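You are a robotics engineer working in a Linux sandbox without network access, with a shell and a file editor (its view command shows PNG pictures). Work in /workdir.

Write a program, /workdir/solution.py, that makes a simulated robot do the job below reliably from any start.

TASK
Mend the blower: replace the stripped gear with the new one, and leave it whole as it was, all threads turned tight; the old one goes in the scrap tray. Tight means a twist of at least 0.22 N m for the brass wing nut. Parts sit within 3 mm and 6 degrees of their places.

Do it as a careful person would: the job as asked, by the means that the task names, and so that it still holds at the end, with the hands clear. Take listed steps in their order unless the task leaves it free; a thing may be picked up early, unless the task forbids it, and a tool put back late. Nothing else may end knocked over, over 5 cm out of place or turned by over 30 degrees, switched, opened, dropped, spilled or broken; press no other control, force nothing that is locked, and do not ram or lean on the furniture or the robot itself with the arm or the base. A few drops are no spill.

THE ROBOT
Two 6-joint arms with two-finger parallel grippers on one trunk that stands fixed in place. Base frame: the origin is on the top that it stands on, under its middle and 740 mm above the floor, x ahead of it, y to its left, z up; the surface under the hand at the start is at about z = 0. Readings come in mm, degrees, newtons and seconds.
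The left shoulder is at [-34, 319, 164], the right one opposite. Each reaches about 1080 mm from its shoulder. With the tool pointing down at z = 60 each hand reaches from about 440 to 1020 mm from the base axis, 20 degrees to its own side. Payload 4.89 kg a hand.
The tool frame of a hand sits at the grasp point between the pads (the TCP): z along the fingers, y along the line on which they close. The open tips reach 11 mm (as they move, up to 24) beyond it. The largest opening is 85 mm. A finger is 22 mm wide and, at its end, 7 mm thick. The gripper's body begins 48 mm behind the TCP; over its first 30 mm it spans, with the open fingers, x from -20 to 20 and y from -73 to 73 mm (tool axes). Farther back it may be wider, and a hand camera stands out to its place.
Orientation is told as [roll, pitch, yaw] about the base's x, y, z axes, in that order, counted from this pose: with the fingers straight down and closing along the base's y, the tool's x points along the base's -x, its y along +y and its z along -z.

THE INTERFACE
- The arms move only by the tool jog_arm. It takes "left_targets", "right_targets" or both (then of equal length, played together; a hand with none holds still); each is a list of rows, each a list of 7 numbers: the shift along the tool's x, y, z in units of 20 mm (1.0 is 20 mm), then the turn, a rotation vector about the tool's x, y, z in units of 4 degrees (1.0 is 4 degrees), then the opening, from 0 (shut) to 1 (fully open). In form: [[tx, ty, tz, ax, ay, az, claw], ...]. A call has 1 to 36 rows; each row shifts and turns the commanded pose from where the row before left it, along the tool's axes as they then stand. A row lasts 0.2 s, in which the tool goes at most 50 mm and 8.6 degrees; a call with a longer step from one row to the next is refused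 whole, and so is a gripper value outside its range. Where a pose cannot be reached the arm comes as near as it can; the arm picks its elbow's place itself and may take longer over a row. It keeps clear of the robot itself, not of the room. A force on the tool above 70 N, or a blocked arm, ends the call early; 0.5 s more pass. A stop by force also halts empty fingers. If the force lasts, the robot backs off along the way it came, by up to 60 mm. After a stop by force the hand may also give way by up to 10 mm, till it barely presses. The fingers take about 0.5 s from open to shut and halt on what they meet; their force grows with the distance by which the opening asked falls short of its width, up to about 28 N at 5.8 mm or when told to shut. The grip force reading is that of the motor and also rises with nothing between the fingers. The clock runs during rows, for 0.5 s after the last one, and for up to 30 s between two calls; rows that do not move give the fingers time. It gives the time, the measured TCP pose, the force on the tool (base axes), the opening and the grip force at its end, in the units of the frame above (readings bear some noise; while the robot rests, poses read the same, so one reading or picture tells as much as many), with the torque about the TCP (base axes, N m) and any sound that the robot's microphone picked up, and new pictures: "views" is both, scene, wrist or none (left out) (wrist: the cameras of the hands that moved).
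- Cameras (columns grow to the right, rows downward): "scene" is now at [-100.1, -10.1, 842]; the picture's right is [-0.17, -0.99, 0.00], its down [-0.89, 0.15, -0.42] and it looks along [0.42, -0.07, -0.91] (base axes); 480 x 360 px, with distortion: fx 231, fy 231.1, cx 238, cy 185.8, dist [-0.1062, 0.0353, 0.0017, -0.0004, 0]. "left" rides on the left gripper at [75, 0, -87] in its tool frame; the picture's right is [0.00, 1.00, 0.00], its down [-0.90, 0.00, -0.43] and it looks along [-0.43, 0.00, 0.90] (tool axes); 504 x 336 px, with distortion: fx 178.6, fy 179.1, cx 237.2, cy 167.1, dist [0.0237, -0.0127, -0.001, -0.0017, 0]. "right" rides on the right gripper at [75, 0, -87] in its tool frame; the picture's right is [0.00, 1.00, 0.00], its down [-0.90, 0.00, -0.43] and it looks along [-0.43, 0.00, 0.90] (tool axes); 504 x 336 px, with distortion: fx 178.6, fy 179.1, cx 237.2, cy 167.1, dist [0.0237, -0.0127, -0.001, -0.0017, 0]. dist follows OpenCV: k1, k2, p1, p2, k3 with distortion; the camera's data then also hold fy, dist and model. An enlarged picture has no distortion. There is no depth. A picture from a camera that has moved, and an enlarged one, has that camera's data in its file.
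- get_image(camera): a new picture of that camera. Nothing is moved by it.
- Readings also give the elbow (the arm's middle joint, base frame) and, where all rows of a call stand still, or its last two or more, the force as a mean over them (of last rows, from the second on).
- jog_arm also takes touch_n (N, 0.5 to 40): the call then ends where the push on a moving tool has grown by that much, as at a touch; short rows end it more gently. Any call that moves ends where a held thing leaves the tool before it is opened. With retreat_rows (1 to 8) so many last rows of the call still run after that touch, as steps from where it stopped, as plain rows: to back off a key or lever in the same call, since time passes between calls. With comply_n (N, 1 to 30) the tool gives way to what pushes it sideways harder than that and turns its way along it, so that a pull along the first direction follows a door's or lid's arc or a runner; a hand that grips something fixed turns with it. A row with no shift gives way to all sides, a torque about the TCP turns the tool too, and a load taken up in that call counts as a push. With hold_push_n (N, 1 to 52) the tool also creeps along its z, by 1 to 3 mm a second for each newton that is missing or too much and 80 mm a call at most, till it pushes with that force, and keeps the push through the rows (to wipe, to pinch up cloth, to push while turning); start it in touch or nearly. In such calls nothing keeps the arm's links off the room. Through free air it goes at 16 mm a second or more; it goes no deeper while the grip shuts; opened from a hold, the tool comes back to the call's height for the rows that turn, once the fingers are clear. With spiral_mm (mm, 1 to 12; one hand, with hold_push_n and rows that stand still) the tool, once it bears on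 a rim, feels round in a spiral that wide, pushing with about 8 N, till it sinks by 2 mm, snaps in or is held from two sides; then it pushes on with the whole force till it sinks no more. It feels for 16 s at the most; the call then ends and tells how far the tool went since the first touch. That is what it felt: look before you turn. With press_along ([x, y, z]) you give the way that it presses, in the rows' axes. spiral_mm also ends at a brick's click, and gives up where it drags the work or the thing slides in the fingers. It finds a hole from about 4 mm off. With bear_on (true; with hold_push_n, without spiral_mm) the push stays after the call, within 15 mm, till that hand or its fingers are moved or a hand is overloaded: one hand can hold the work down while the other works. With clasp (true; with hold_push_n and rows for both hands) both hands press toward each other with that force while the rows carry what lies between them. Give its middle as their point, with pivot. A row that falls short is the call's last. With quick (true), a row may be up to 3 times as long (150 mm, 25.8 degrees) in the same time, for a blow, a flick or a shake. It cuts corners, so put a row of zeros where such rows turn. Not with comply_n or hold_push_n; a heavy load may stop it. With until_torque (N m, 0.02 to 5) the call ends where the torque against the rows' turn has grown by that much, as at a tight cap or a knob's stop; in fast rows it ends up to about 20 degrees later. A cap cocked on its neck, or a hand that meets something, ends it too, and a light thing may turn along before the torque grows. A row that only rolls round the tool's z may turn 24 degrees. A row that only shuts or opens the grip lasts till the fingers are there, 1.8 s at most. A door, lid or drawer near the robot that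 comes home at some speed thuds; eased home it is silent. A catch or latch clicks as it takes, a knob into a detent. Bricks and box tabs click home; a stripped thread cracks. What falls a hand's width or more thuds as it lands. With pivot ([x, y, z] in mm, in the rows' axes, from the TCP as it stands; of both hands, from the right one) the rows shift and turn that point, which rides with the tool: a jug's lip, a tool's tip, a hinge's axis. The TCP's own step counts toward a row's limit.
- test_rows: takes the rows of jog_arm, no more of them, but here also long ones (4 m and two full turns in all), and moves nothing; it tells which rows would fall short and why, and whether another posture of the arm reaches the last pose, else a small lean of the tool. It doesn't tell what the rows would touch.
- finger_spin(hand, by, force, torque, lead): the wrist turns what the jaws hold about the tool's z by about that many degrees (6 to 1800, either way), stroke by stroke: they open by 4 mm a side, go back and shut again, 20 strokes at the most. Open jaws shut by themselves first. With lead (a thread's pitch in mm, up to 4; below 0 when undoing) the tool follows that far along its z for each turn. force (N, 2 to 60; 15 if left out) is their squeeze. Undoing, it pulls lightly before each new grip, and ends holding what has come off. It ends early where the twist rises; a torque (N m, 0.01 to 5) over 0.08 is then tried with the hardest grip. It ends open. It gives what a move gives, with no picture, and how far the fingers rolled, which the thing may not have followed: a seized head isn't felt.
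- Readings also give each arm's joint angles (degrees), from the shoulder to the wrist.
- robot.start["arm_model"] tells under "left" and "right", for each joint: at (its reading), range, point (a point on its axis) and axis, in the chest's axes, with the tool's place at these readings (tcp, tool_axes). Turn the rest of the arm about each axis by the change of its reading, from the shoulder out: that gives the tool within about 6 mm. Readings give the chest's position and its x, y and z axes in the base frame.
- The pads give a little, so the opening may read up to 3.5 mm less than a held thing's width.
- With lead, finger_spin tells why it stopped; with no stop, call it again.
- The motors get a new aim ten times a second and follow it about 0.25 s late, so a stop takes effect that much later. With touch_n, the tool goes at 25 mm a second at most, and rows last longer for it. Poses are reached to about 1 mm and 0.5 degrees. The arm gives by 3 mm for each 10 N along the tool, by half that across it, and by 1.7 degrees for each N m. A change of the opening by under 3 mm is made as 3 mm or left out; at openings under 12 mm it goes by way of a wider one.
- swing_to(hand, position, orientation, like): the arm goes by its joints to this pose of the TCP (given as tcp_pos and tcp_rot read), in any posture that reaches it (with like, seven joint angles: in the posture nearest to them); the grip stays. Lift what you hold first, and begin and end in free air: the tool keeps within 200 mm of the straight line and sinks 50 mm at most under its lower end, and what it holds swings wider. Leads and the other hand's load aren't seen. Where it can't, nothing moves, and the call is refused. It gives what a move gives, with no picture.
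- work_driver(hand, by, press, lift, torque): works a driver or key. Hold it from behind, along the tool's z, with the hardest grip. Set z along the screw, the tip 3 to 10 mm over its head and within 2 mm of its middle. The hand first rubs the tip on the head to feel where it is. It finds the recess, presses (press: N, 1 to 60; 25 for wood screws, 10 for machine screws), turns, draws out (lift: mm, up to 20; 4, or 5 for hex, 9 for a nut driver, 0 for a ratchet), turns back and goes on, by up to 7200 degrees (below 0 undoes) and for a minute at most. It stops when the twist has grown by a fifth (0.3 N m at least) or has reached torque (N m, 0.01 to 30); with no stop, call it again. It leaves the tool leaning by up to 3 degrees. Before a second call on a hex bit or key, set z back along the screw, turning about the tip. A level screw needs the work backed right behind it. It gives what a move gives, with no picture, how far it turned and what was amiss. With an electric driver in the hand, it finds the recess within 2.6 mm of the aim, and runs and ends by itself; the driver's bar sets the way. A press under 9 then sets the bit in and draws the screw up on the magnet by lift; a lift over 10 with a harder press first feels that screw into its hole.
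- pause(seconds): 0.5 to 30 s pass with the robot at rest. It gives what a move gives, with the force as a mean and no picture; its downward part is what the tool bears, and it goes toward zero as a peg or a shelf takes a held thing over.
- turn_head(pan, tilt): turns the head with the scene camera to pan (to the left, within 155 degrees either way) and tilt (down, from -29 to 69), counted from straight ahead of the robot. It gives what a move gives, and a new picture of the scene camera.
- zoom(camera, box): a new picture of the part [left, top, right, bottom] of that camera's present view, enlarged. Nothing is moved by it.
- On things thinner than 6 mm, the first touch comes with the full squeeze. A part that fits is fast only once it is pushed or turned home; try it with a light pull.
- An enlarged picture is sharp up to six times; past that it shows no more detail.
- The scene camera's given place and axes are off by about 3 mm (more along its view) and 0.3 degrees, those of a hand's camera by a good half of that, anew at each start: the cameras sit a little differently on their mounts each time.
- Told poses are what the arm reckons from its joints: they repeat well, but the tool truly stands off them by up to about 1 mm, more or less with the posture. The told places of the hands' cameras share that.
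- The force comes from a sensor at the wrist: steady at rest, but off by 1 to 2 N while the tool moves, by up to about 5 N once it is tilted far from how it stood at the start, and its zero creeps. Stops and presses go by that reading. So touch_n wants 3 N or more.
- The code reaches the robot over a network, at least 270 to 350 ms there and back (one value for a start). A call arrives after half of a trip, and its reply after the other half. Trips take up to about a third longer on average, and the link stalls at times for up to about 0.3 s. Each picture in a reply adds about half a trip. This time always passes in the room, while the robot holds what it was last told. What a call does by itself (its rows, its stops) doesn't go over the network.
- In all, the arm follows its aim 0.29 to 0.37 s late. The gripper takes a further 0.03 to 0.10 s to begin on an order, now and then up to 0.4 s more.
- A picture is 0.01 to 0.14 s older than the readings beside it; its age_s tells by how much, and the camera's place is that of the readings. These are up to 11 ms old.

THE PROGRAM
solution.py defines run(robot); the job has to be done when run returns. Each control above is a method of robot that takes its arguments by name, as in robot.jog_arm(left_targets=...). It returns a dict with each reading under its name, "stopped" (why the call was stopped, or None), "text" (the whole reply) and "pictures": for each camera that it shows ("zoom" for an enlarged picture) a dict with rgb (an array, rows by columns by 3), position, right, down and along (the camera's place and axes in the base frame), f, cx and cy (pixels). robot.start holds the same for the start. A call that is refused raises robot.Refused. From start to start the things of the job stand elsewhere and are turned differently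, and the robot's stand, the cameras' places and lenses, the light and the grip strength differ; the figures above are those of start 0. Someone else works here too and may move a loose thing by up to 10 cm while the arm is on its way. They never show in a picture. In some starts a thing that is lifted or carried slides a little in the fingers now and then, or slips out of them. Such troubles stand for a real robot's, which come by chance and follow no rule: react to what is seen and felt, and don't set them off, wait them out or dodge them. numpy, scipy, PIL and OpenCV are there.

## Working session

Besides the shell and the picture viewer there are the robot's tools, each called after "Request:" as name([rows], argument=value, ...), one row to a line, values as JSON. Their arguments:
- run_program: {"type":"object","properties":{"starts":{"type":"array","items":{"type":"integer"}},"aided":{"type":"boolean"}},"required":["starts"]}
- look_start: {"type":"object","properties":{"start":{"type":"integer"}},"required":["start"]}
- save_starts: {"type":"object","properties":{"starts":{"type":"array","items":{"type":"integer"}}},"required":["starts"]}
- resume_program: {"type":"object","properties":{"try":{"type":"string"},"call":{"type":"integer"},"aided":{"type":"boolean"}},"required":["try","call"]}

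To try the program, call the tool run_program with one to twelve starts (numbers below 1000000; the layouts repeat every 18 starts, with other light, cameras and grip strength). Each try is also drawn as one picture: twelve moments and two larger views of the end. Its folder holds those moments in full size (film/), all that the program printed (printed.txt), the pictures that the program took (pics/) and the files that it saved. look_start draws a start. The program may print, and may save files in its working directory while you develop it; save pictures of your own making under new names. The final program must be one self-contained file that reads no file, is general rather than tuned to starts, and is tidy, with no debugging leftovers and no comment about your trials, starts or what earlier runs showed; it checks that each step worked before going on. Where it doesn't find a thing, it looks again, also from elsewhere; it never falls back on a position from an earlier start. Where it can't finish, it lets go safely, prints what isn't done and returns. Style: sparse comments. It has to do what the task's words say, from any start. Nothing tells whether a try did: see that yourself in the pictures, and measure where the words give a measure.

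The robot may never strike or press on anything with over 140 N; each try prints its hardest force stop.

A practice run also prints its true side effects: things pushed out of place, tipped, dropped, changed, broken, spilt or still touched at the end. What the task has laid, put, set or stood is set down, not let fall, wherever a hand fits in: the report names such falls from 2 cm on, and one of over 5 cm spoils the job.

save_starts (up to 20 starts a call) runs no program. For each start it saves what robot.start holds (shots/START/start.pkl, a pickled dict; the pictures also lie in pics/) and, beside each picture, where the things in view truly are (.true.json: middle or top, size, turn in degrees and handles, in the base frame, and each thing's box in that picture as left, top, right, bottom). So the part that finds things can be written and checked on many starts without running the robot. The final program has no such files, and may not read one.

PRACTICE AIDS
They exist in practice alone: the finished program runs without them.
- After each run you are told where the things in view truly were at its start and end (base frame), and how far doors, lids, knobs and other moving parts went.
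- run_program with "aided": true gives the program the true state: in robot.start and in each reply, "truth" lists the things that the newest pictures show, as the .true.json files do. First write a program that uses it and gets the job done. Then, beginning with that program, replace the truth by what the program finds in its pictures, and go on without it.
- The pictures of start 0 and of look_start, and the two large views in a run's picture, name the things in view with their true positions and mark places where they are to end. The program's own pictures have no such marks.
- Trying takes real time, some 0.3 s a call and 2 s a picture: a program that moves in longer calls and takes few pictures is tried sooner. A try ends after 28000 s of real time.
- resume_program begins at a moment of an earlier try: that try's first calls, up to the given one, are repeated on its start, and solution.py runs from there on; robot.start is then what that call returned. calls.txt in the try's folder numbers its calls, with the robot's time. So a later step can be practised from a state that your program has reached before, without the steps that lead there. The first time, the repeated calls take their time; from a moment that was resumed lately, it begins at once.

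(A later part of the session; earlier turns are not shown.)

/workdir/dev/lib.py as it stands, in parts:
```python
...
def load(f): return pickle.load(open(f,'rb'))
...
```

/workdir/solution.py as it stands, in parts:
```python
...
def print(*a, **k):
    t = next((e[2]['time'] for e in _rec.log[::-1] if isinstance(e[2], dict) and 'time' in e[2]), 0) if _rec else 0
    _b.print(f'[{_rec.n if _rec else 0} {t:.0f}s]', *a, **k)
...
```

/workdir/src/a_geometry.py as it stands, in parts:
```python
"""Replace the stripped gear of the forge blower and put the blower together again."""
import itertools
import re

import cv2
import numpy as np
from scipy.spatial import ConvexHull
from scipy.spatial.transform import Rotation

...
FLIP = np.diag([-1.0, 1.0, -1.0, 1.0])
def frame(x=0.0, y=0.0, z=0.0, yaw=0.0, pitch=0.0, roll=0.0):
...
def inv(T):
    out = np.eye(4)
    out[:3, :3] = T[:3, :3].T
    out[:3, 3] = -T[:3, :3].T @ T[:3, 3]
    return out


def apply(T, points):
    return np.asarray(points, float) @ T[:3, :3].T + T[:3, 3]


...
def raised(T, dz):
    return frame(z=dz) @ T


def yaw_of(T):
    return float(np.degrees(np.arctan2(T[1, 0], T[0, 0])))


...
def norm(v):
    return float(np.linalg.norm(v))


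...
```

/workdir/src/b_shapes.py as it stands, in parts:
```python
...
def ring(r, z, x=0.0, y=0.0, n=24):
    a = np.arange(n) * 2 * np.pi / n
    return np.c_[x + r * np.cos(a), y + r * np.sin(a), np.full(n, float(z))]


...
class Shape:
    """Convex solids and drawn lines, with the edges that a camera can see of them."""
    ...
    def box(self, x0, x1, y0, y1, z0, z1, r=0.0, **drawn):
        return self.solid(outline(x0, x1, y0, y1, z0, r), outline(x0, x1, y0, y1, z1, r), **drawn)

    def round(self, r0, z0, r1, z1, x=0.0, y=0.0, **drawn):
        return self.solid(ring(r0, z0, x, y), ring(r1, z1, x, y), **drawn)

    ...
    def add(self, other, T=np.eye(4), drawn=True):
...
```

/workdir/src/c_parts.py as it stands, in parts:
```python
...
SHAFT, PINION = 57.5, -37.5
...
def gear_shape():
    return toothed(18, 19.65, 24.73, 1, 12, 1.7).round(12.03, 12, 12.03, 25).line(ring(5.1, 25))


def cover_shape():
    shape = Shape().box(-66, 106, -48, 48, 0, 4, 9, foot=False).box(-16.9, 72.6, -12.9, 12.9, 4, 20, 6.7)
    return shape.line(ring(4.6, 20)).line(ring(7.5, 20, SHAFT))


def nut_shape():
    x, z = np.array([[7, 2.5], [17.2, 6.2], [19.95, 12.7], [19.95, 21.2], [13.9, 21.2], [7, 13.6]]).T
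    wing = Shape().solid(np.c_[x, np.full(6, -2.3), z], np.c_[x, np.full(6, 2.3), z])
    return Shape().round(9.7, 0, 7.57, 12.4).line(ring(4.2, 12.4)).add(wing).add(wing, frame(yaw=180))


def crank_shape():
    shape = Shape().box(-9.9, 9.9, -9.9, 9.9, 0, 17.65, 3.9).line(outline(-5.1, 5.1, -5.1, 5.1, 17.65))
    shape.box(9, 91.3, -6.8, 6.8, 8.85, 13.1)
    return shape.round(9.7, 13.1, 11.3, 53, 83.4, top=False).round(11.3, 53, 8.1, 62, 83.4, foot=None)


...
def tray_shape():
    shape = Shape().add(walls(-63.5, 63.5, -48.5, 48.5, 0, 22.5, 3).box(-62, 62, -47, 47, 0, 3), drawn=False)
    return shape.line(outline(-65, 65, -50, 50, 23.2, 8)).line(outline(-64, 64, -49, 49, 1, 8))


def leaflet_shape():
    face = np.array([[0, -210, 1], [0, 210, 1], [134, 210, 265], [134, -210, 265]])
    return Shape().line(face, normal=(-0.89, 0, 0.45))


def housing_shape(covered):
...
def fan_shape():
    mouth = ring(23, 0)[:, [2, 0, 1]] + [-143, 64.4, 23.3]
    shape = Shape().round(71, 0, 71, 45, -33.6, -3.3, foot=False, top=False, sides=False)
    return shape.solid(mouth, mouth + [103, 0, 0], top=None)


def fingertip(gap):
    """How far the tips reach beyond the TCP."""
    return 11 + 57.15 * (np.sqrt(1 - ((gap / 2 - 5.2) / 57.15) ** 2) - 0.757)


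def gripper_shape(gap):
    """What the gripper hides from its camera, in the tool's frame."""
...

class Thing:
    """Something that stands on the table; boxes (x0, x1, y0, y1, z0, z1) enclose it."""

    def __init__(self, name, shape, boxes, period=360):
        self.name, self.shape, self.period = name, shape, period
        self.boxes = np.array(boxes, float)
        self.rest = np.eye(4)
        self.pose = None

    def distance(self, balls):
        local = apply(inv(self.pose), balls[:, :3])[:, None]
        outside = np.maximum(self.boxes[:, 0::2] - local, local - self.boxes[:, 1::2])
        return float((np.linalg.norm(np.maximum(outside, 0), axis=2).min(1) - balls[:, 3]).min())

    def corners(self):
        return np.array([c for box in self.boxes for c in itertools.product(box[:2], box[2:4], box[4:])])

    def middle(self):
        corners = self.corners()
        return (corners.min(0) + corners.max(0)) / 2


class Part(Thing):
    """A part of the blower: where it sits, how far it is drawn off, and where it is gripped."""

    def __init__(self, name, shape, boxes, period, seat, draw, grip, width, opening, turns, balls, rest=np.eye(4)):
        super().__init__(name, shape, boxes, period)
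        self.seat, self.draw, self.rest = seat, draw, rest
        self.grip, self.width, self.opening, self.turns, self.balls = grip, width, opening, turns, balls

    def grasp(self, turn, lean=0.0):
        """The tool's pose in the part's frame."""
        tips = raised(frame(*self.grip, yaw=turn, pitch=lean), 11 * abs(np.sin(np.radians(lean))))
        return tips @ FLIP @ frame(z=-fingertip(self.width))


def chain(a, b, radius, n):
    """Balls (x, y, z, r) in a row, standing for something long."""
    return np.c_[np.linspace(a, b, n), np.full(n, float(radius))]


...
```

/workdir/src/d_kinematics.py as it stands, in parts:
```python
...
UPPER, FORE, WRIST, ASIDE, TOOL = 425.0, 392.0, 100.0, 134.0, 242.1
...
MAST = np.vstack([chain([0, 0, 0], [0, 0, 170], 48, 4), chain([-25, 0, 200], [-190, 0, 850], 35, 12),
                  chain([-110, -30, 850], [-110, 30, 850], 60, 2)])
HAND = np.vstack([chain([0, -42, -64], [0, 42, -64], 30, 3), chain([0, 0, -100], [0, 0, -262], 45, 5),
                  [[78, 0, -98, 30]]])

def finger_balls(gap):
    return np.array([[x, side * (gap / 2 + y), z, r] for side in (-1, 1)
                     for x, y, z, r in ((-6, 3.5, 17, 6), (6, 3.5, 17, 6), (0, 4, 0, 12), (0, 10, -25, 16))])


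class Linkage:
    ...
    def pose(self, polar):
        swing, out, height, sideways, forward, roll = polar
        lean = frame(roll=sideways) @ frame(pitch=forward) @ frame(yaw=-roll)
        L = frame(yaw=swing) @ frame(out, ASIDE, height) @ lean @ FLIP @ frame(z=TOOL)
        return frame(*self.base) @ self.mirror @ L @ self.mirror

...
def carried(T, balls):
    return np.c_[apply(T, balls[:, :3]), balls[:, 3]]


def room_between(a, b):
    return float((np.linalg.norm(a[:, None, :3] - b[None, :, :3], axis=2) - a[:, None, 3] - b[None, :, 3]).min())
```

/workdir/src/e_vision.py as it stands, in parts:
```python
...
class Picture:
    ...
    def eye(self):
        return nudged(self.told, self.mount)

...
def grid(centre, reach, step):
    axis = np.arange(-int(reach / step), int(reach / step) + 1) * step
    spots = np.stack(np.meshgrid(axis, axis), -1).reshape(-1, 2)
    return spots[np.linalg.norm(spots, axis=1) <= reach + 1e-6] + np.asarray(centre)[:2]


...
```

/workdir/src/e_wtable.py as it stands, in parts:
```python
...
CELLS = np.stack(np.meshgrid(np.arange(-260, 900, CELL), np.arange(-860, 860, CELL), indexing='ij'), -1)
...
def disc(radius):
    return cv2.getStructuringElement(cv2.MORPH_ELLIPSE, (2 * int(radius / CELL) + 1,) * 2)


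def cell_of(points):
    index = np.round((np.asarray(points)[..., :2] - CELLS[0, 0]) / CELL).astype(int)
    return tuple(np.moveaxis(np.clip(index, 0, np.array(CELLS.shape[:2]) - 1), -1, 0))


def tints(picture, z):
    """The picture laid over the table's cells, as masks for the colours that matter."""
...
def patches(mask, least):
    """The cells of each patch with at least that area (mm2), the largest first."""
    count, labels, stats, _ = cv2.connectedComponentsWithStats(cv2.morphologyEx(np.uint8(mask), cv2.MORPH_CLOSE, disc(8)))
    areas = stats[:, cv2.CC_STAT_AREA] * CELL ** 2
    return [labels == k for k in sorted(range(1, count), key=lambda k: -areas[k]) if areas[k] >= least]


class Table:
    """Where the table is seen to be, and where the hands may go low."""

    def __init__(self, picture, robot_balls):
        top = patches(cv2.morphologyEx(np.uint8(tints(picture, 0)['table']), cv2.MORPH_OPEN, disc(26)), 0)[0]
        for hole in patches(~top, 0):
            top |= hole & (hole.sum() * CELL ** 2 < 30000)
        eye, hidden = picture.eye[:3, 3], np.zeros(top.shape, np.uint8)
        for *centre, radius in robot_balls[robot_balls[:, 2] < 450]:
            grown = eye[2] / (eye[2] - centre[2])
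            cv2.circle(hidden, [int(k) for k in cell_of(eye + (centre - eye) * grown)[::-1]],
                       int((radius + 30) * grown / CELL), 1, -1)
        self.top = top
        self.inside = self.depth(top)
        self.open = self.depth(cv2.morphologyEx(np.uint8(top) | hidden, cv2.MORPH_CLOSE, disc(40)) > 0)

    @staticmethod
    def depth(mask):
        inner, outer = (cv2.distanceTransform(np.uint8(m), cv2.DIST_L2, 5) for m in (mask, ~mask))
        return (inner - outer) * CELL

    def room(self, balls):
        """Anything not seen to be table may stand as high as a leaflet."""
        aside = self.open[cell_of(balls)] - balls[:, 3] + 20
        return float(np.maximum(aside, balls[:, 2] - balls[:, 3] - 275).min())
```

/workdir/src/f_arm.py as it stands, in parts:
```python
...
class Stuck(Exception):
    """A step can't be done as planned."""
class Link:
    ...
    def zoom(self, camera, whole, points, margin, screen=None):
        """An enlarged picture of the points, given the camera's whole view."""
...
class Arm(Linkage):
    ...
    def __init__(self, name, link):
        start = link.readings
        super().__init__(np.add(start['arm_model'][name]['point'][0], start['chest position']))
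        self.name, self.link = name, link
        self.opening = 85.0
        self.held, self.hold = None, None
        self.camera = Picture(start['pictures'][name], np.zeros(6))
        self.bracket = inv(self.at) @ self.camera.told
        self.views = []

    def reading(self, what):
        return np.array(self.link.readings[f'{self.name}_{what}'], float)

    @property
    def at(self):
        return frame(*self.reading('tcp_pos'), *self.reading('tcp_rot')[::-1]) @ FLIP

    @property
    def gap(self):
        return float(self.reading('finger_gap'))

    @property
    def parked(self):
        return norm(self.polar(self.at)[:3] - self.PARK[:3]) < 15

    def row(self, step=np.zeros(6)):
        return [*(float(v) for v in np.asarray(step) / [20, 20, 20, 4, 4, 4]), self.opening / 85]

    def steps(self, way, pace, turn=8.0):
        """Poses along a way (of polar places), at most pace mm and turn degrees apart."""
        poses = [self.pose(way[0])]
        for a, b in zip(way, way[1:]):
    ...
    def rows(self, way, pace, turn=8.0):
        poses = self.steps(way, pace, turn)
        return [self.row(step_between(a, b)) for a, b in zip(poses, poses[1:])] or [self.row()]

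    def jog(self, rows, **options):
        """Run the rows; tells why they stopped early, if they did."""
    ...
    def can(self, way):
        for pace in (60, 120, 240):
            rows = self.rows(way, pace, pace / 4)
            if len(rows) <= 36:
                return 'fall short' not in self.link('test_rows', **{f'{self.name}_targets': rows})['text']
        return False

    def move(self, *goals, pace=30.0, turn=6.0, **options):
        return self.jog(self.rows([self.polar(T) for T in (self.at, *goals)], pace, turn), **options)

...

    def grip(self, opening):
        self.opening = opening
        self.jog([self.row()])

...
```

View /tmp/m.png

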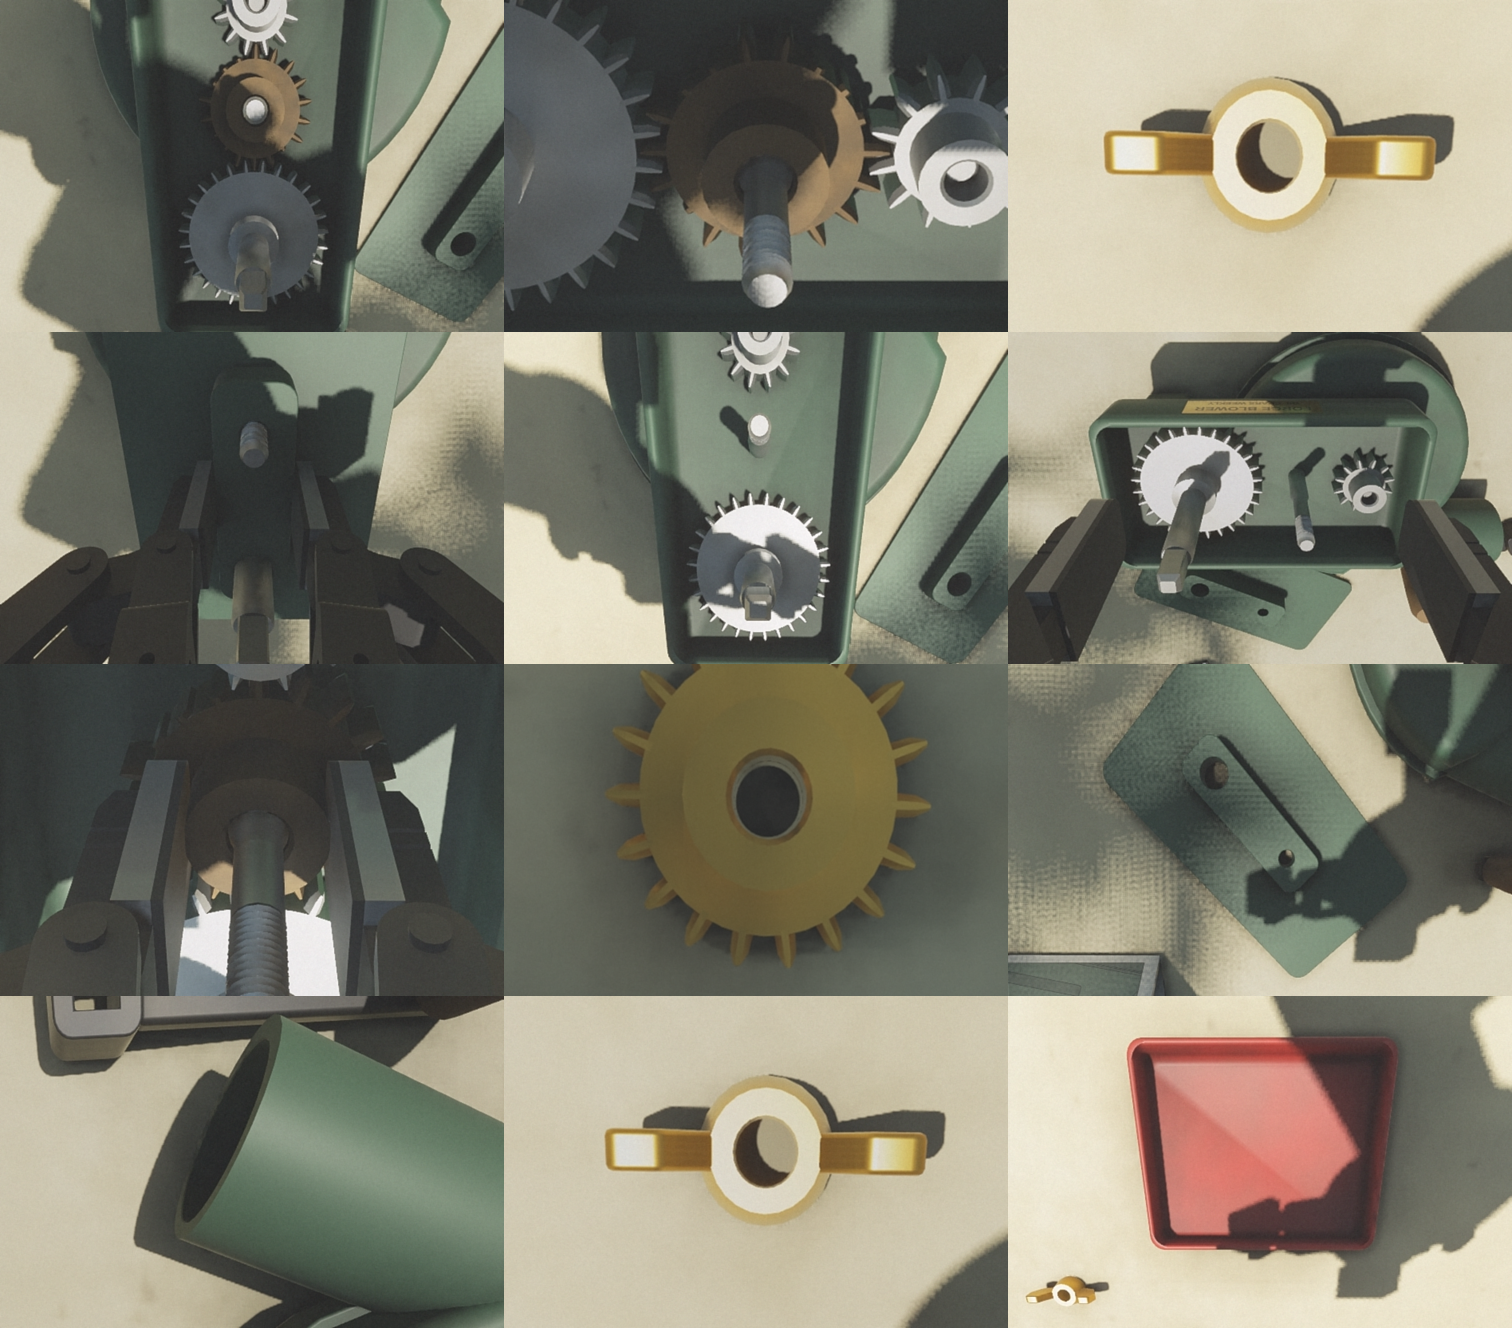

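```bash
cd /workdir; cut -c1-420 runs/006_start8/printed.txt | head -60; sed -n '/^def run/,$p' runs/006_start8/solution.py | head -70; python -c "
import pickle
L=pickle.load(open('dev/lay.pkl','rb'))
for k,v in L[8].items(): print(v)"
```

```text
 t 252.2 [337.1, 158.8, 154.7] [0.0, 0.1, 129.8] F [-0.3, 0.5, -1.3] M [-0.08, -0.05, -0.01] gap 41.6 26.9 stop None []
 t 254.7 [337.5, 159.3, 203.2] [0.0, 0.1, 129.8] F [-0.2, 0.6, -0.1] M [-0.09, -0.02, 0.0] gap 41.6 26.6 stop None []
 t 259.2 [360.4, 339.0, 199.5] [0.2, 0.3, 0.2] F [0.0, 0.1, -0.5] M [-0.02, -0.03, -0.01] gap 41.6 26.9 stop None []
pause t 260.6 [360.5, 339.1, 199.3] [0.2, 0.3, 0.3] F [-0.2, 0.3, -0.5] M [-0.06, -0.05, -0.01] gap 41.6 26.6 stop None []
pause t 262.0 [360.5, 339.1, 199.3] [0.2, 0.3, 0.3] F [-0.1, 0.0, -0.1] M [-0.01, -0.03, -0.01] gap 41.6 26.9 stop None []
 t 264.0 [359.9, 339.2, 38.1] [-0.2, -0.3, -0.1] F [-0.5, 0.3, -0.3] M [-0.02, -0.07, 0.0] gap 41.6 26.7 stop None []
set t 265.7 [359.6, 340.4, 27.5] [-0.2, -0.2, -0.1] F [0.4, 0.3, -0.1] M [-0.06, 0.06, 0.0] gap 41.6 26.8 stop stopped in row 1 (left hand): the force on the tool changed by as much as was asked; the commanded pose now lies on the row's line, as far along as the tool got ["stopped in row 1 (left hand): the force on the tool changed by as much as was asked; the commanded pose now lies on the row's line, as far along a
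open t 267.1 [360.6, 340.6, 27.8] [-0.2, -0.2, -0.1] F [-0.1, 0.1, 0.1] M [-0.03, -0.01, -0.01] gap 59.2 0.0 stop None []
 t 268.8 [435.1, 339.3, 79.7] [0.3, 0.4, 0.0] F [-0.3, -0.4, 0.2] M [0.04, -0.05, -0.01] gap 59.2 0.0 stop None []
    {'name': 'brass wing nut', 'centre': [360.0, 340.0, 11.0], 'size': [42.0, 19.0, 21.0], 'yaw': -91.0, 'tilt': 0, 'foot_top_z': [0.0, 21.0]}
 t 275.6 [328.1, 135.6, 199.2] [0.0, 0.0, -110.1] F [0.4, 0.5, 0.2] M [-0.07, 0.04, -0.01] gap 47.2 0.0 stop None []
 t 278.1 [328.9, 135.7, 130.4] [-0.1, -0.1, -110.0] F [0.8, -0.2, 0.7] M [0.03, 0.09, 0.01] gap 47.2 0.0 stop None []
 t 279.8 [329.2, 135.6, 115.0] [0.0, -0.1, -110.0] F [-0.4, 0.2, 0.6] M [-0.03, -0.09, 0.0] gap 47.2 0.1 stop None []
shut t 281.8 [329.1, 135.6, 115.2] [0.0, -0.1, -110.0] F [-2.6, 1.2, 5.4] M [-0.11, 0.12, -0.11] gap 26.0 26.4 stop None []
    {'name': 'gear cover', 'centre': [330.0, 140.0, 92.0], 'size': [172.0, 96.0, 20.0], 'yaw': -110.0, 'tilt': 0, 'foot_top_z': [82.0, 102.0]}
lift t 284.2 [329.0, 135.7, 119.3] [0.0, -0.1, -110.0] F [0.3, 0.4, -3.2] M [-0.06, 0.04, -0.01] gap 26.0 26.8 stop None []
lift t 285.6 [329.0, 135.4, 127.9] [0.0, -0.1, -110.0] F [0.5, 0.5, -3.2] M [-0.09, 0.06, -0.02] gap 26.0 27.2 stop None []
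lift t 287.2 [329.0, 135.6, 140.6] [0.0, -0.1, -110.0] F [-0.4, 0.6, -2.5] M [-0.11, -0.06, -0.02] gap 26.0 26.6 stop None []
lift t 288.8 [329.8, 135.8, 155.1] [0.0, -0.1, -110.0] F [0.2, 0.4, -2.9] M [-0.07, 0.07, -0.03] gap 26.0 27.1 stop None []
lift t 291.2 [328.4, 135.1, 185.1] [0.0, -0.1, -110.0] F [-0.1, -0.4, -3.0] M [0.04, -0.02, -0.01] gap 26.0 26.5 stop None []
    {'name': 'blower housing', 'centre': [350.0, 173.0, 58.0], 'size': [248.0, 171.0, 116.0], 'yaw': -110.0, 'tilt': 0, 'foot_top_z': [0.0, 116.0]}
    {'name': 'new gear', 'centre': [360.0, -306.0, 13.0], 'size': [49.0, 49.0, 25.0], 'yaw': -92.0, 'tilt': 0, 'foot_top_z': [0.0, 25.0]}
    {'name': 'crank wheel', 'centre': [317.0, 104.0, 97.0], 'size': [74.0, 74.0, 86.0], 'yaw': -110.0, 'tilt': 0, 'foot_top_z': [54.0, 141.0]}
    {'name': 'gear cover', 'centre': [330.0, 139.0, 162.0], 'size': [172.0, 96.0, 20.0], 'yaw': -110.0, 'tilt': 0, 'foot_top_z': [152.0, 172.0]}
 t 293.8 [344.3, 89.9, 186.4] [0.1, -0.1, -105.6] F [0.9, 0.3, -2.7] M [-0.05, 0.12, -0.01] gap 26.0 27.1 stop None ['left hand out of reach, approached as far as the arm can: row 2 (row 2: the arm would meet the other arm; short by 22.0 mm and 2.0 degrees)']
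 t 295.0 [344.4, 90.1, 186.4] [0.1, -0.1, -105.6] F [0.5, 0.3, -2.7] M [-0.06, 0.07, 0.0] gap 26.0 26.4 stop None ['left hand out of reach, approached as far as the arm can: row 1 (row 1: the arm would meet the other arm; short by 36.0 mm and 3.0 degrees)']
set t 296.2 [344.4, 90.1, 186.4] [0.1, -0.1, -105.6] F [0.8, 0.1, -2.9] M [-0.03, 0.11, -0.01] gap 26.0 26.7 stop None ['left hand out of reach, approached as far as the arm can: row 1 (row 1: the arm would meet the other arm; short by 39.0 mm and 3.0 degrees)']
open t 297.6 [344.4, 90.1, 186.4] [0.1, -0.1, -105.6] F [0.8, 0.6, -0.3] M [-0.09, 0.11, 0.0] gap 46.4 0.1 stop None []
 t 298.8 [344.4, 90.1, 186.4] [0.1, -0.1, -105.6] F [1.0, 1.1, 0.1] M [-0.17, 0.13, -0.01] gap 46.4 0.1 stop None ['left hand out of reach, approached as far as the arm can: row 1 (row 1: the arm would meet the other arm; short by 35.0 mm and 2.0 degrees)']
    {'name': 'gear cover', 'centre': [460.0, 73.0, 10.0], 'size': [172.0, 96.0, 20.0], 'yaw': -136.0, 'tilt': 0, 'foot_top_z': [0.0, 20.0]}
 t 301.1 [344.4, 90.1, 186.4] [0.1, -0.1, -105.6] F [1.0, 0.7, -0.4] M [-0.1, 0.12, 0.0] gap 85.3 0.1 stop None ['left hand out of reach, approached as far as the arm can: row 1 (row 1: the arm would meet the other arm; short by 39.0 mm and 3.0 degrees)']
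 t 302.3 [312.0, 88.0, 180.0] [0.1, -0.1, -109.6] F [0.9, 0.0, -0.1] M [0.0, 0.14, -0.01] gap 85.3 0.1 stop None []
 t 307.1 [407.3, 132.1, 170.3] [-0.2, 0.1, -20.3] F [0.2, 0.2, 0.2] M [-0.03, 0.02, 0.01] gap 85.3 0.1 stop None []
 t 310.1 [322.8, 163.1, 169.8] [0.5, -0.2, -19.9] F [0.0, 0.1, 0.1] M [0.0, 0.0, 0.0] gap 85.3 0.0 stop None []
 t 314.8 [363.0, 228.1, 169.9] [0.3, 0.4, 70.1] F [0.1, 0.3, 0.0] M [-0.06, 0.0, -0.01] gap 85.3 0.0 stop None []
 t 317.4 [338.3, 161.8, 170.1] [0.1, -0.5, 70.0] F [0.1, 0.8, -0.6] M [-0.13, 0.0, -0.02] gap 85.3 0.1 stop None []
    {'name': 'blower housing', 'centre': [350.0, 173.0, 58.0], 'size': [248.0, 171.0, 116.0], 'yaw': -110.0, 'tilt': 0, 'foot_top_z': [0.0, 116.0]}
    {'name': 'fan pinion', 'centre': [350.0, 193.0, 67.0], 'size': [33.0, 33.0, 25.0], 'yaw': -110.0, 'tilt': 0, 'foot_top_z': [54.0, 79.0]}
    {'name': 'new gear', 'centre': [360.0, -306.0, 13.0], 'size': [49.0, 49.0, 25.0], 'yaw': -92.0, 'tilt': 0, 'foot_top_z': [0.0, 25.0]}
    {'name': 'crank wheel', 'centre': [317.0, 104.0, 97.0], 'size': [74.0, 74.0, 86.0], 'yaw': -110.0, 'tilt': 0, 'foot_top_z': [54.0, 141.0]}
    {'name': 'gear cover', 'centre': [460.0, 73.0, 10.0], 'size': [172.0, 96.0, 20.0], 'yaw': -136.0, 'tilt': 0, 'foot_top_z': [0.0, 20.0]}
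    {'name': 'hand crank', 'centre': [479.0, 255.0, 28.0], 'size': [104.0, 22.0, 62.0], 'yaw': -87.0, 'tilt': 6, 'foot_top_z': [-8.0, 64.0]}
    {'name': 'brass wing nut', 'centre': [360.0, 340.0, 11.0], 'size': [42.0, 19.0, 21.0], 'yaw': -91.0, 'tilt': 0, 'foot_top_z': [0.0, 21.0]}
    {'name': 'stripped gear', 'centre': [337.0, 158.0, 67.0], 'size': [49.0, 49.0, 25.0], 'yaw': -110.0, 'tilt': 0, 'foot_top_z': [54.0, 79.0]}
    {'name': 'scrap tray', 'centre': [277.0, 470.0, 12.0], 'size': [130.0, 100.0, 24.0], 'yaw': -90.0, 'tilt': 0, 'foot_top_z': [0.0, 24.0]}
    {'name': 'leaflet', 'centre': [632.0, -206.0, 133.0], 'size': [420.0, 193.0, 265.0], 'yaw': -90.0, 'tilt': 0, 'foot_top_z': [0.0, 265.0]}
def run(robot):
    b = Bot(robot)
    h = 'left'
    yaw = -110; ax = Rz(yaw)
    W = lambda x, y, z: np.array([337, 158, 0]) + ax @ [x, y, z]
    p, R = b.pose(h)
    o = b.move(h, p+[0,0,12], R, 0, step=6); brief(o,h)
    snap(b,h,'a',W(0,0,122),84)
    o = b.move(h, p+[0,0,60], R, 0); brief(o,h)
    R = down_pose(0)
    o = b.move(h, [360,340,200], R, 0); brief(o,h)
    for i in range(2): o = b.call('pause', seconds=0.5); brief(o,h,'pause')
    o = b.move(h, [360,340,38], R, 0); brief(o,h)
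    o = b.move(h, [360,340,18], R, 0, touch_n=3); brief(o,h,'set')
    o = grip(b,h,0.7); brief(o,h,'open')
    o = b.move(h, [435,340,80], R, 0.7); brief(o,h)
    tr(snap(b,h,'b',[360,340,10],84),'nut')
    o = b.move(h, [435,340,200], R, 0.7)
    R = down_pose(yaw)
    o = b.move(h, W(24,0,200), R, 0.55); brief(o,h)
    snap(b,h,'c',W(25,0,110),170)
    o = b.move(h, W(24,0,130), R, 0.55); brief(o,h)
    o = b.move(h, W(24,0,115), R, 0.55, touch_n=4); brief(o,h)
    o = grip(b,h,0); brief(o,h,'shut')
    tr(snap(b,h,'d',W(25,0,100),250),'cover')
    p, R = b.pose(h)
    for dz in (5,12,25,40,70):
        o = b.move(h, p+[0,0,dz], R, 0, step=5); brief(o,h,'lift')
    tr(snap(b,h,'e',W(25,0,150),330),'cover','housing','wheel','gear')
    R = down_pose(-90)
    o = b.move(h, [400,-60,190], R, 0); brief(o,h)
    o = b.move(h, [400,-60,45], R, 0); brief(o,h)
    o = b.move(h, [400,-60,20], R, 0, touch_n=5); brief(o,h,'set')
    o = grip(b,h,0.55); brief(o,h,'open')
    o = b.move(h, [400,-135,100], R, 0.55); brief(o,h)
    tr(snap(b,h,'f',[400,-60,20],250),'cover')
    o = b.move(h, [400,-135,200], R, 1); brief(o,h)
    k=0
    for tyaw, cam, tz in [(yaw, (0,0), 180), (yaw+90, (0,0), 170), (yaw+90, (0,-90), 170), (yaw+180, (0,0), 170), (yaw+180, (70,0), 170)]:
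        R = down_pose(tyaw)
        p = W(cam[0], cam[1], tz) - R @ [75,0,0]
        o = b.move(h, p, R, 1.0, views='wrist'); brief(o,h)
        pic = o['pictures'][h]; b.save(pic, f'v{k}_full')
        zoom_at(b, h, pic, W(20,0,70), 220, f'v{k}_a')
        zoom_at(b, h, pic, W(0,0,75), 84, f'v{k}_b')
        k += 1
    tr(o)
{'name': 'blower housing', 'centre': [350.0, 173.0, 58.0], 'size': [248.0, 171.0, 116.0], 'yaw': -110.0, 'tilt': 0, 'foot_top_z': [0.0, 116.0], 'box': [-49, -21, 114, 109]}
{'name': 'new gear', 'centre': [360.0, -306.0, 13.0], 'size': [49.0, 49.0, 25.0], 'yaw': -92.0, 'tilt': 0, 'foot_top_z': [0.0, 25.0]}
{'name': 'crank wheel', 'centre': [317.0, 104.0, 97.0], 'size': [74.0, 74.0, 86.0], 'yaw': -110.0, 'tilt': 0, 'foot_top_z': [54.0, 141.0], 'box': [-55, 15, -25, 37]}
{'name': 'gear cover', 'centre': [330.0, 140.0, 92.0], 'size': [172.0, 96.0, 20.0], 'yaw': -110.0, 'tilt': 0, 'foot_top_z': [82.0, 102.0], 'box': [-56, -22, 51, 80]}
{'name': 'hand crank', 'centre': [303.0, 64.0, 153.0], 'size': [104.0, 22.0, 62.0], 'yaw': -110.0, 'tilt': 3, 'foot_top_z': [120.0, 187.0], 'box': [-54, 14, -36, 36]}
{'name': 'brass wing nut', 'centre': [337.0, 158.0, 113.0], 'size': [42.0, 19.0, 21.0], 'yaw': -110.0, 'tilt': 0, 'foot_top_z': [102.0, 123.0], 'box': [-26, 26, 6, 44]}
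{'name': 'scrap tray', 'top': [277.0, 470.0, 4.0], 'size': [120.0, 90.0], 'yaw': -90.0}
{'name': 'leaflet', 'centre': [632.0, -206.0, 133.0], 'size': [420.0, 193.0, 265.0], 'yaw': -90.0, 'tilt': 0, 'foot_top_z': [0.0, 265.0], 'box': [-66, 132, 56, 251]}
```

```bash
cd /workdir && python - <<'EOF'
import re
def sub(f,a,b):
    s=open(f).read(); assert s.count(a)==1,(f,a,s.count(a)); open(f,'w').write(s.replace(a,b))
sub('src/a_geometry.py','import itertools\nimport re\n','import itertools\n')
sub('src/a_geometry.py','from scipy.spatial import ConvexHull\n','')
s=open('src/c_parts.py').read()
s=s[:s.index('class Thing:')]+'''class Thing:
    """Something that stands on the table; boxes (x0, x1, y0, y1, z0, z1) enclose it."""

    def __init__(self, name, shape, boxes, colour=None, period=360):
        self.name, self.shape, self.colour, self.period = name, shape, colour, period
        self.boxes = np.array(boxes, float)
        self.corners = np.array([c for box in self.boxes for c in itertools.product(box[:2], box[2:4], box[4:])])
        self.middle = (self.corners.min(0) + self.corners.max(0)) / 2
        self.radius = np.linalg.norm((self.corners - self.middle)[:, :2], axis=1).max()
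        self.rest = np.eye(4)
        self.pose = None

    def distances(self, balls):
        local = apply(inv(self.pose), balls[:, :3])[:, None]
        outside = np.maximum(self.boxes[:, 0::2] - local, local - self.boxes[:, 1::2])
        return np.linalg.norm(np.maximum(outside, 0), axis=2).min(1) - balls[:, 3]

    def alike(self, pose):
        return [pose @ frame(yaw=yaw) for yaw in range(0, 360, self.period)]


class Part(Thing):
    """A part of the blower: where it is set on, how far it slides on, and where it is gripped."""

    def __init__(self, *thing, seat, draw, grip, width, opening, turns, balls, rest=np.eye(4)):
        super().__init__(*thing)
        self.seat, self.draw, self.rest = seat, draw, rest
        self.grip, self.width, self.opening, self.turns, self.balls = grip, width, opening, turns, balls

    def grasp(self, turn, lean=0.0):
        """The tool's pose in the part's frame."""
        tips = raised(frame(*self.grip, yaw=turn, pitch=lean), 11 * abs(np.sin(np.radians(lean))))
        return tips @ FLIP @ frame(z=-fingertip(self.width))


class Blower(Thing):
    """The housing, with the parts that are on it now and their poses in its frame."""

    def __init__(self, parts):
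        super().__init__('blower', None, [[-105, 38, -75, 90, 0, 46], [-143, -40, 41, 88, 0, 47], [-4, 4, -4, 4, 0, 116],
                                          [-66, 106, -48, 48, 0, 83], [50, 65, -7, 7, 0, 141]], 'green')
        self.parts, self.rough = parts, None
        self.update()

    def update(self):
        covered = any(part.name == 'cover' for part in self.parts)
        self.shape = housing_shape(covered)
        for part, local in self.parts.items():
            if not (covered and 'gear' in part.name):
                self.shape.add(part.shape, local)
            if self.pose is not None:
                part.pose = self.pose @ local
        self.rough = fan_shape().add(self.shape)
        if covered:
            self.rough.add(Shape().box(-64, 104, -46, 46, 46, 82, 8), drawn=False)


def chain(a, b, radius, n):
    """Balls (x, y, z, r) in a row, standing for something long."""
    return np.c_[np.linspace(a, b, n), np.full(n, float(radius))]


def make_leaflet():
    return Thing('leaflet', leaflet_shape(), [[z / 2, 195, -210, 210, 0, z + 22] for z in range(0, 265, 22)])


def make_tray():
    return Thing('scrap tray', tray_shape(), [[-65, 65, -50, 50, 0, 24]], 'red', 180)


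def make_gear(name):
    return Part(name, gear_shape(), [[-23, 23, -23, 23, 0, 25]], 'gold', 20, seat=frame(z=54), draw=62, grip=(0, 0, 14),
                width=24, opening=42, turns=range(0, 360, 20), balls=np.c_[ring(14, 12, n=6), np.full(6, 12)])


def make_cover():
    return Part('cover', cover_shape(), [[-66, 106, -48, 48, 0, 4], [-17, 73, -13, 13, 4, 20]], 'green', 360,
                seat=frame(z=82), draw=59, grip=(24, 0, 6.5), width=26, opening=47, turns=(0, 180),
                balls=np.vstack([chain([-52, y, 8], [92, y, 8], 18, 6) for y in (-32, 32)]))


def make_nut():
    return Part('wing nut', nut_shape(), [[-21, 21, -9, 9, 0, 21]], 'gold', 180, seat=frame(z=110), draw=6,
                grip=(0, 0, 4.5), width=41.6, opening=52, turns=(90, 270), balls=chain([-12, 0, 11], [12, 0, 11], 11, 2))


def make_crank():
    return Part('crank', crank_shape(), [[-10, 92, -10, 10, 0, 18], [72, 95, -12, 12, 0, 62]], None, 360,
                seat=frame(SHAFT, 0, 124.7), draw=16, grip=(0, 0, 2.5), width=19.9, opening=44, turns=(0, 180),
                balls=np.vstack([chain([0, 0, 11], [84, 0, 11], 12, 6), chain([84, 0, 30], [84, 0, 52], 13, 2)]),
                rest=frame(z=0.8, pitch=5.3))
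'''
open('src/c_parts.py','w').write(s)
sub('src/e_wtable.py','''        top = patches(cv2.morphologyEx(np.uint8(tints(picture, 0)['table']), cv2.MORPH_OPEN, disc(26)), 0)[0]
''','''        masks = tints(picture, 0)
        top = patches(cv2.morphologyEx(np.uint8(masks['table'] | masks['red']), cv2.MORPH_OPEN, disc(26)), 0)[0]
''')
s=open('src/e_wtable.py').read().replace('robot_balls','balls').replace('"""Where the table is seen to be, and where the hands may go low."""','"""Where the table is seen to be, and where the hands may go low. The balls hide some of it."""')
open('src/e_wtable.py','w').write(s)

s=open('src/f_arm.py').read()
s=s.replace('''        self.views = []
''','''        self.calibrated = False
''')
s=s.replace('''    @property
    def parked(self):
        return norm(self.polar(self.at)[:3] - self.PARK[:3]) < 15
''','''    @property
    def load(self):
        return carried(self.hold, self.held.balls) if self.held else NO_LOAD

    def fold(self):
        """Draw the hand up over the shoulder, which stays as it is."""
        swing = float(self.reading('joint angles')[0])
        T = self.pose([swing, *self.PARK[1:]]) @ FLIP
        self.link('swing_to', hand=self.name, position=T[:3, 3].tolist(), orientation=[0, 0, yaw_of(T)],
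                  like=[swing, -20, 0, 42, 22, 90, 0])
''')
s=s[:s.index('    def grip(self, opening):')]+'''    def rise(self, dz, **options):
        return self.move(raised(self.at, dz), **options)

    def grip(self, opening):
        self.opening = opening
        self.jog([self.row()])

    def rest(self):
        """The force on the tool, standing still."""
        self.jog([self.row()] * 2)
        return self.reading('ft_force')

    def look(self, points, margin, screen):
        self.camera.told = self.at @ self.bracket
        screen.add(gripper_shape(self.gap), self.at, drawn=False)
        return self.link.zoom(self.name, self.camera, points, margin, screen)
'''
open('src/f_arm.py','w').write(s)
sub('src/d_kinematics.py','''

def finger_balls''','''NO_LOAD = np.zeros((0, 4))


def finger_balls''')
sub('src/d_kinematics.py','''    return float((np.linalg.norm(a[:, None, :3] - b[None, :, :3], axis=2) - a[:, None, 3] - b[None, :, 3]).min())''','''    return float((cdist(a[:, :3], b[:, :3]) - a[:, None, 3] - b[None, :, 3]).min())''')
sub('src/a_geometry.py','from scipy.spatial.transform','from scipy.spatial.distance import cdist\nfrom scipy.spatial.transform')
EOF
sed -n 1,16p src/d_kinematics.py
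cat > src/g_space.py <<'EOF'


# ---------------------------------------------------------------- keeping clear

class Space:
    """Finds poses and ways that keep an arm clear of the robot and of the things on the table."""

    def __init__(self, arms, things):
        self.arms, self.things, self.table = arms, things, None
        self.parked = {}

    def other(self, arm):
        return self.arms[arm is self.arms[0]]

    def note_parked(self, arm):
        self.parked[arm] = np.vstack([arm.links(arm.polar(arm.at)), arm.foot, carried(arm.at, HAND),
                                      carried(arm.at, finger_balls(85))])

    def rooms(self, arm, polar, gap, load, skipped=None, touched=()):
        """What is left of the margins: four on the robot, one for each thing, and the table's last."""
        rooms = np.full(len(self.things) + 5, 1000.0)
        links = arm.links(polar)
        if links is None:
            return -rooms
        T = arm.pose(polar)
        hand, fingers, load = (carried(T, balls) for balls in (HAND, finger_balls(gap), load))
        body, own = np.vstack([links, hand, fingers, load]), np.vstack([links[:10], arm.foot])
        rooms[:4] = (min(room_between(hand, own), room_between(links[-7:], arm.foot)) - 32,
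                     room_between(np.vstack([fingers, load]), own) - 20,
                     room_between(body, MAST) - 15, room_between(body, self.parked[self.other(arm)]) - 25)
        for k, thing in enumerate(self.things, 4):
            if thing.pose is None or thing is skipped:
                continue
            if thing not in touched:
                rooms[k] = thing.distances(body).min() - 5
            elif thing.distances(np.vstack([links, hand])).min() < 0:
                rooms[k] = -1
        if self.table:
            rooms[-1] = self.table.room(body)
        return rooms

    def strain(self, arm, T, gap, load=NO_LOAD, skipped=None, touched=()):
        """How ill the pose suits the arm; infinite where it can't be taken."""
        polar = arm.polar(T)
        rooms = self.rooms(arm, polar, gap, load, skipped, touched)
        if rooms[:-1].min() < 0:
            return np.inf
        stretched = arm.links(polar + [0, 25, 0, 0, 0, 0]) is None
        return np.clip(30 - rooms, 0, 60).sum() / 2 + 40 * stretched + (polar[5] / 45) ** 2

    def vantage(self, arm, point, height, roll=0.0):
        """A pose at that height from which the hand's camera sees the point, or None."""
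        best, found = np.inf, None
        for spot in sorted(grid(point, 200, 50), key=lambda s: norm(s - point[:2])):
            polar = arm.polar(frame(*spot, height) @ FLIP)
            for turned in (0, 30, -30, 60, -60):
                cost = norm(spot - point[:2]) / 2 + abs(turned) / 2
                if cost < best:
                    T = arm.pose([*polar[:5], roll + turned])
                    cost += self.strain(arm, T, arm.gap if arm.held else 85, arm.load, arm.held)
                    if cost < best:
                        best, found = cost, T
        return found

    @staticmethod
    def ways(arm, start, goal):
        def lifted(polar, z, out=None):
            polar = np.array([polar[0], out or polar[1], max(polar[2], z + TOOL - arm.base[2]), *polar[3:]])
            while arm.links(polar) is None and polar[1] > 400:
                polar[1] -= 20
            return polar

        yield [start, goal]
        for z in (130, 180, 240, 330, 430):
            yield [start, lifted(start, z), lifted(goal, z), goal]
        for z, out in itertools.product((130, 240, 330, 430), (420, 600, 320)):
            yield [start, lifted(start, z), lifted(start, z, out), lifted(goal, z, out), lifted(goal, z), goal]

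    def routes(self, arm, goal):
        """Ways to the polar goal that keep clear, those with ample room first."""
        start = arm.polar(arm.at)
        state = (arm.gap if arm.held else max(arm.gap, arm.opening), arm.load, arm.held)
        first, last = self.rooms(arm, start, *state), self.rooms(arm, goal, *state)
        least = np.minimum(0, np.minimum(first, last) - 1)
        ample = np.r_[[4] * 4, [22] * len(self.things), 0]
        narrow = []
        for way in self.ways(arm, start, goal) if last[0] > -1000 else ():
            places, run = [start], [0.0]
            for a, b in zip(way, way[1:]):
                length = norm((b - a) * [np.radians(max(a[1], b[1]) + 100), 1, 1, 3, 3, 1.5])
                count = int(np.ceil(length / 20))
                places += [a + (b - a) * (k + 1) / count for k in range(count)]
                run += [run[-1] + length * (k + 1) / count for k in range(count)]
            lack = 0.0
            for place, gone in zip(places, run):
                rooms = self.rooms(arm, place, *state)
                if np.any(rooms[:-1] < least[:-1]) or rooms[0] <= -1000:
                    break
                wanted = np.minimum(ample, np.minimum(first + 0.3 * gone, last + 0.3 * (run[-1] - gone)))
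                lack = max(lack, (wanted - rooms)[:-1].max(), (wanted[-1] - rooms[-1] - 20) / 4)
            else:
                if lack < 3:
                    yield way
                else:
                    narrow.append((lack + run[-1] / 300, way))
        yield from (way for _, way in sorted(narrow, key=lambda item: item[0]))

    def go(self, arm, goal, pace=30.0):
        """Move along a clear way to the goal, a pose or a polar place."""
        polar = arm.polar(goal) if goal.ndim == 2 else goal
        for way in itertools.islice(self.routes(arm, polar), 6):
            if arm.can(way):
                print('  go', arm.name, np.round(arm.pose(polar)[:3, 3]), np.round(polar), len(way), round(max(w[2] for w in way) - 78))  #dbg
                stopped = arm.jog(arm.rows(way, pace))
                if stopped:
                    raise Stuck(f'the {arm.name} arm was stopped on its way: {stopped}')
                return
            print('  refused way', [np.round(w) for w in way])  #dbg
        raise Stuck(f'no clear way for the {arm.name} arm')

    def park(self, arm):
        start = arm.polar(arm.at)
        for swing in (arm.PARK[0], (arm.PARK[0] + start[0]) / 2, start[0]):
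            goal = np.r_[swing, arm.PARK[1:]]
            if norm(goal - start) < 12:
                break
            if next(self.routes(arm, goal), None):
                self.go(arm, goal, pace=45)
                break
        else:
            raise Stuck(f'no clear way to park the {arm.name} arm')
        self.note_parked(arm)

    def free_spots(self, arm, part, shared):
        """Places on the table to lay the part's middle, the roomiest first. Shared ones suit both arms."""
        cells = CELLS[::5, ::5].reshape(-1, 2)
        points = np.c_[cells, np.full(len(cells), 10.0), np.zeros(len(cells))]
        free = [thing.distances(points) for thing in self.things if thing.pose is not None and thing is not part]
        free = np.min([*free, self.table.inside[cell_of(cells)] - 15], axis=0) - part.radius
        score = np.minimum(free, 75) - 0.04 * np.linalg.norm(cells - arm.at[:2, 3], axis=1)
        for one in self.arms:
            away = np.linalg.norm(cells - one.base[:2], axis=1)
            score -= np.maximum(0, np.maximum(480 - away, away - 780)) * (0.6 if one is arm or shared else 0.05)
        score[free < 10] = -np.inf
        while score.max() > -np.inf:
            spot = cells[score.argmax()]
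            yield spot
            score[np.linalg.norm(cells - spot, axis=1) < 50] = -np.inf
EOF
```

```text
# ---------------------------------------------------------------- the arms' geometry

UPPER, FORE, WRIST, ASIDE, TOOL = 425.0, 392.0, 100.0, 134.0, 242.1
JOINTS = np.array([[-165, 165], [-90, 107], [20, 161], [-60, 265], [-172, 172]])
MAST = np.vstack([chain([0, 0, 0], [0, 0, 170], 48, 4), chain([-25, 0, 200], [-190, 0, 850], 35, 12),
                  chain([-110, -30, 850], [-110, 30, 850], 60, 2)])
HAND = np.vstack([chain([0, -42, -64], [0, 42, -64], 30, 3), chain([0, 0, -100], [0, 0, -262], 45, 5),
                  [[78, 0, -98, 30]]])
NO_LOAD = np.zeros((0, 4))


def finger_balls(gap):
    return np.array([[x, side * (gap / 2 + y), z, r] for side in (-1, 1)
                     for x, y, z, r in ((-6, 3.5, 17, 6), (6, 3.5, 17, 6), (0, 4, 0, 12), (0, 10, -25, 16))])
```

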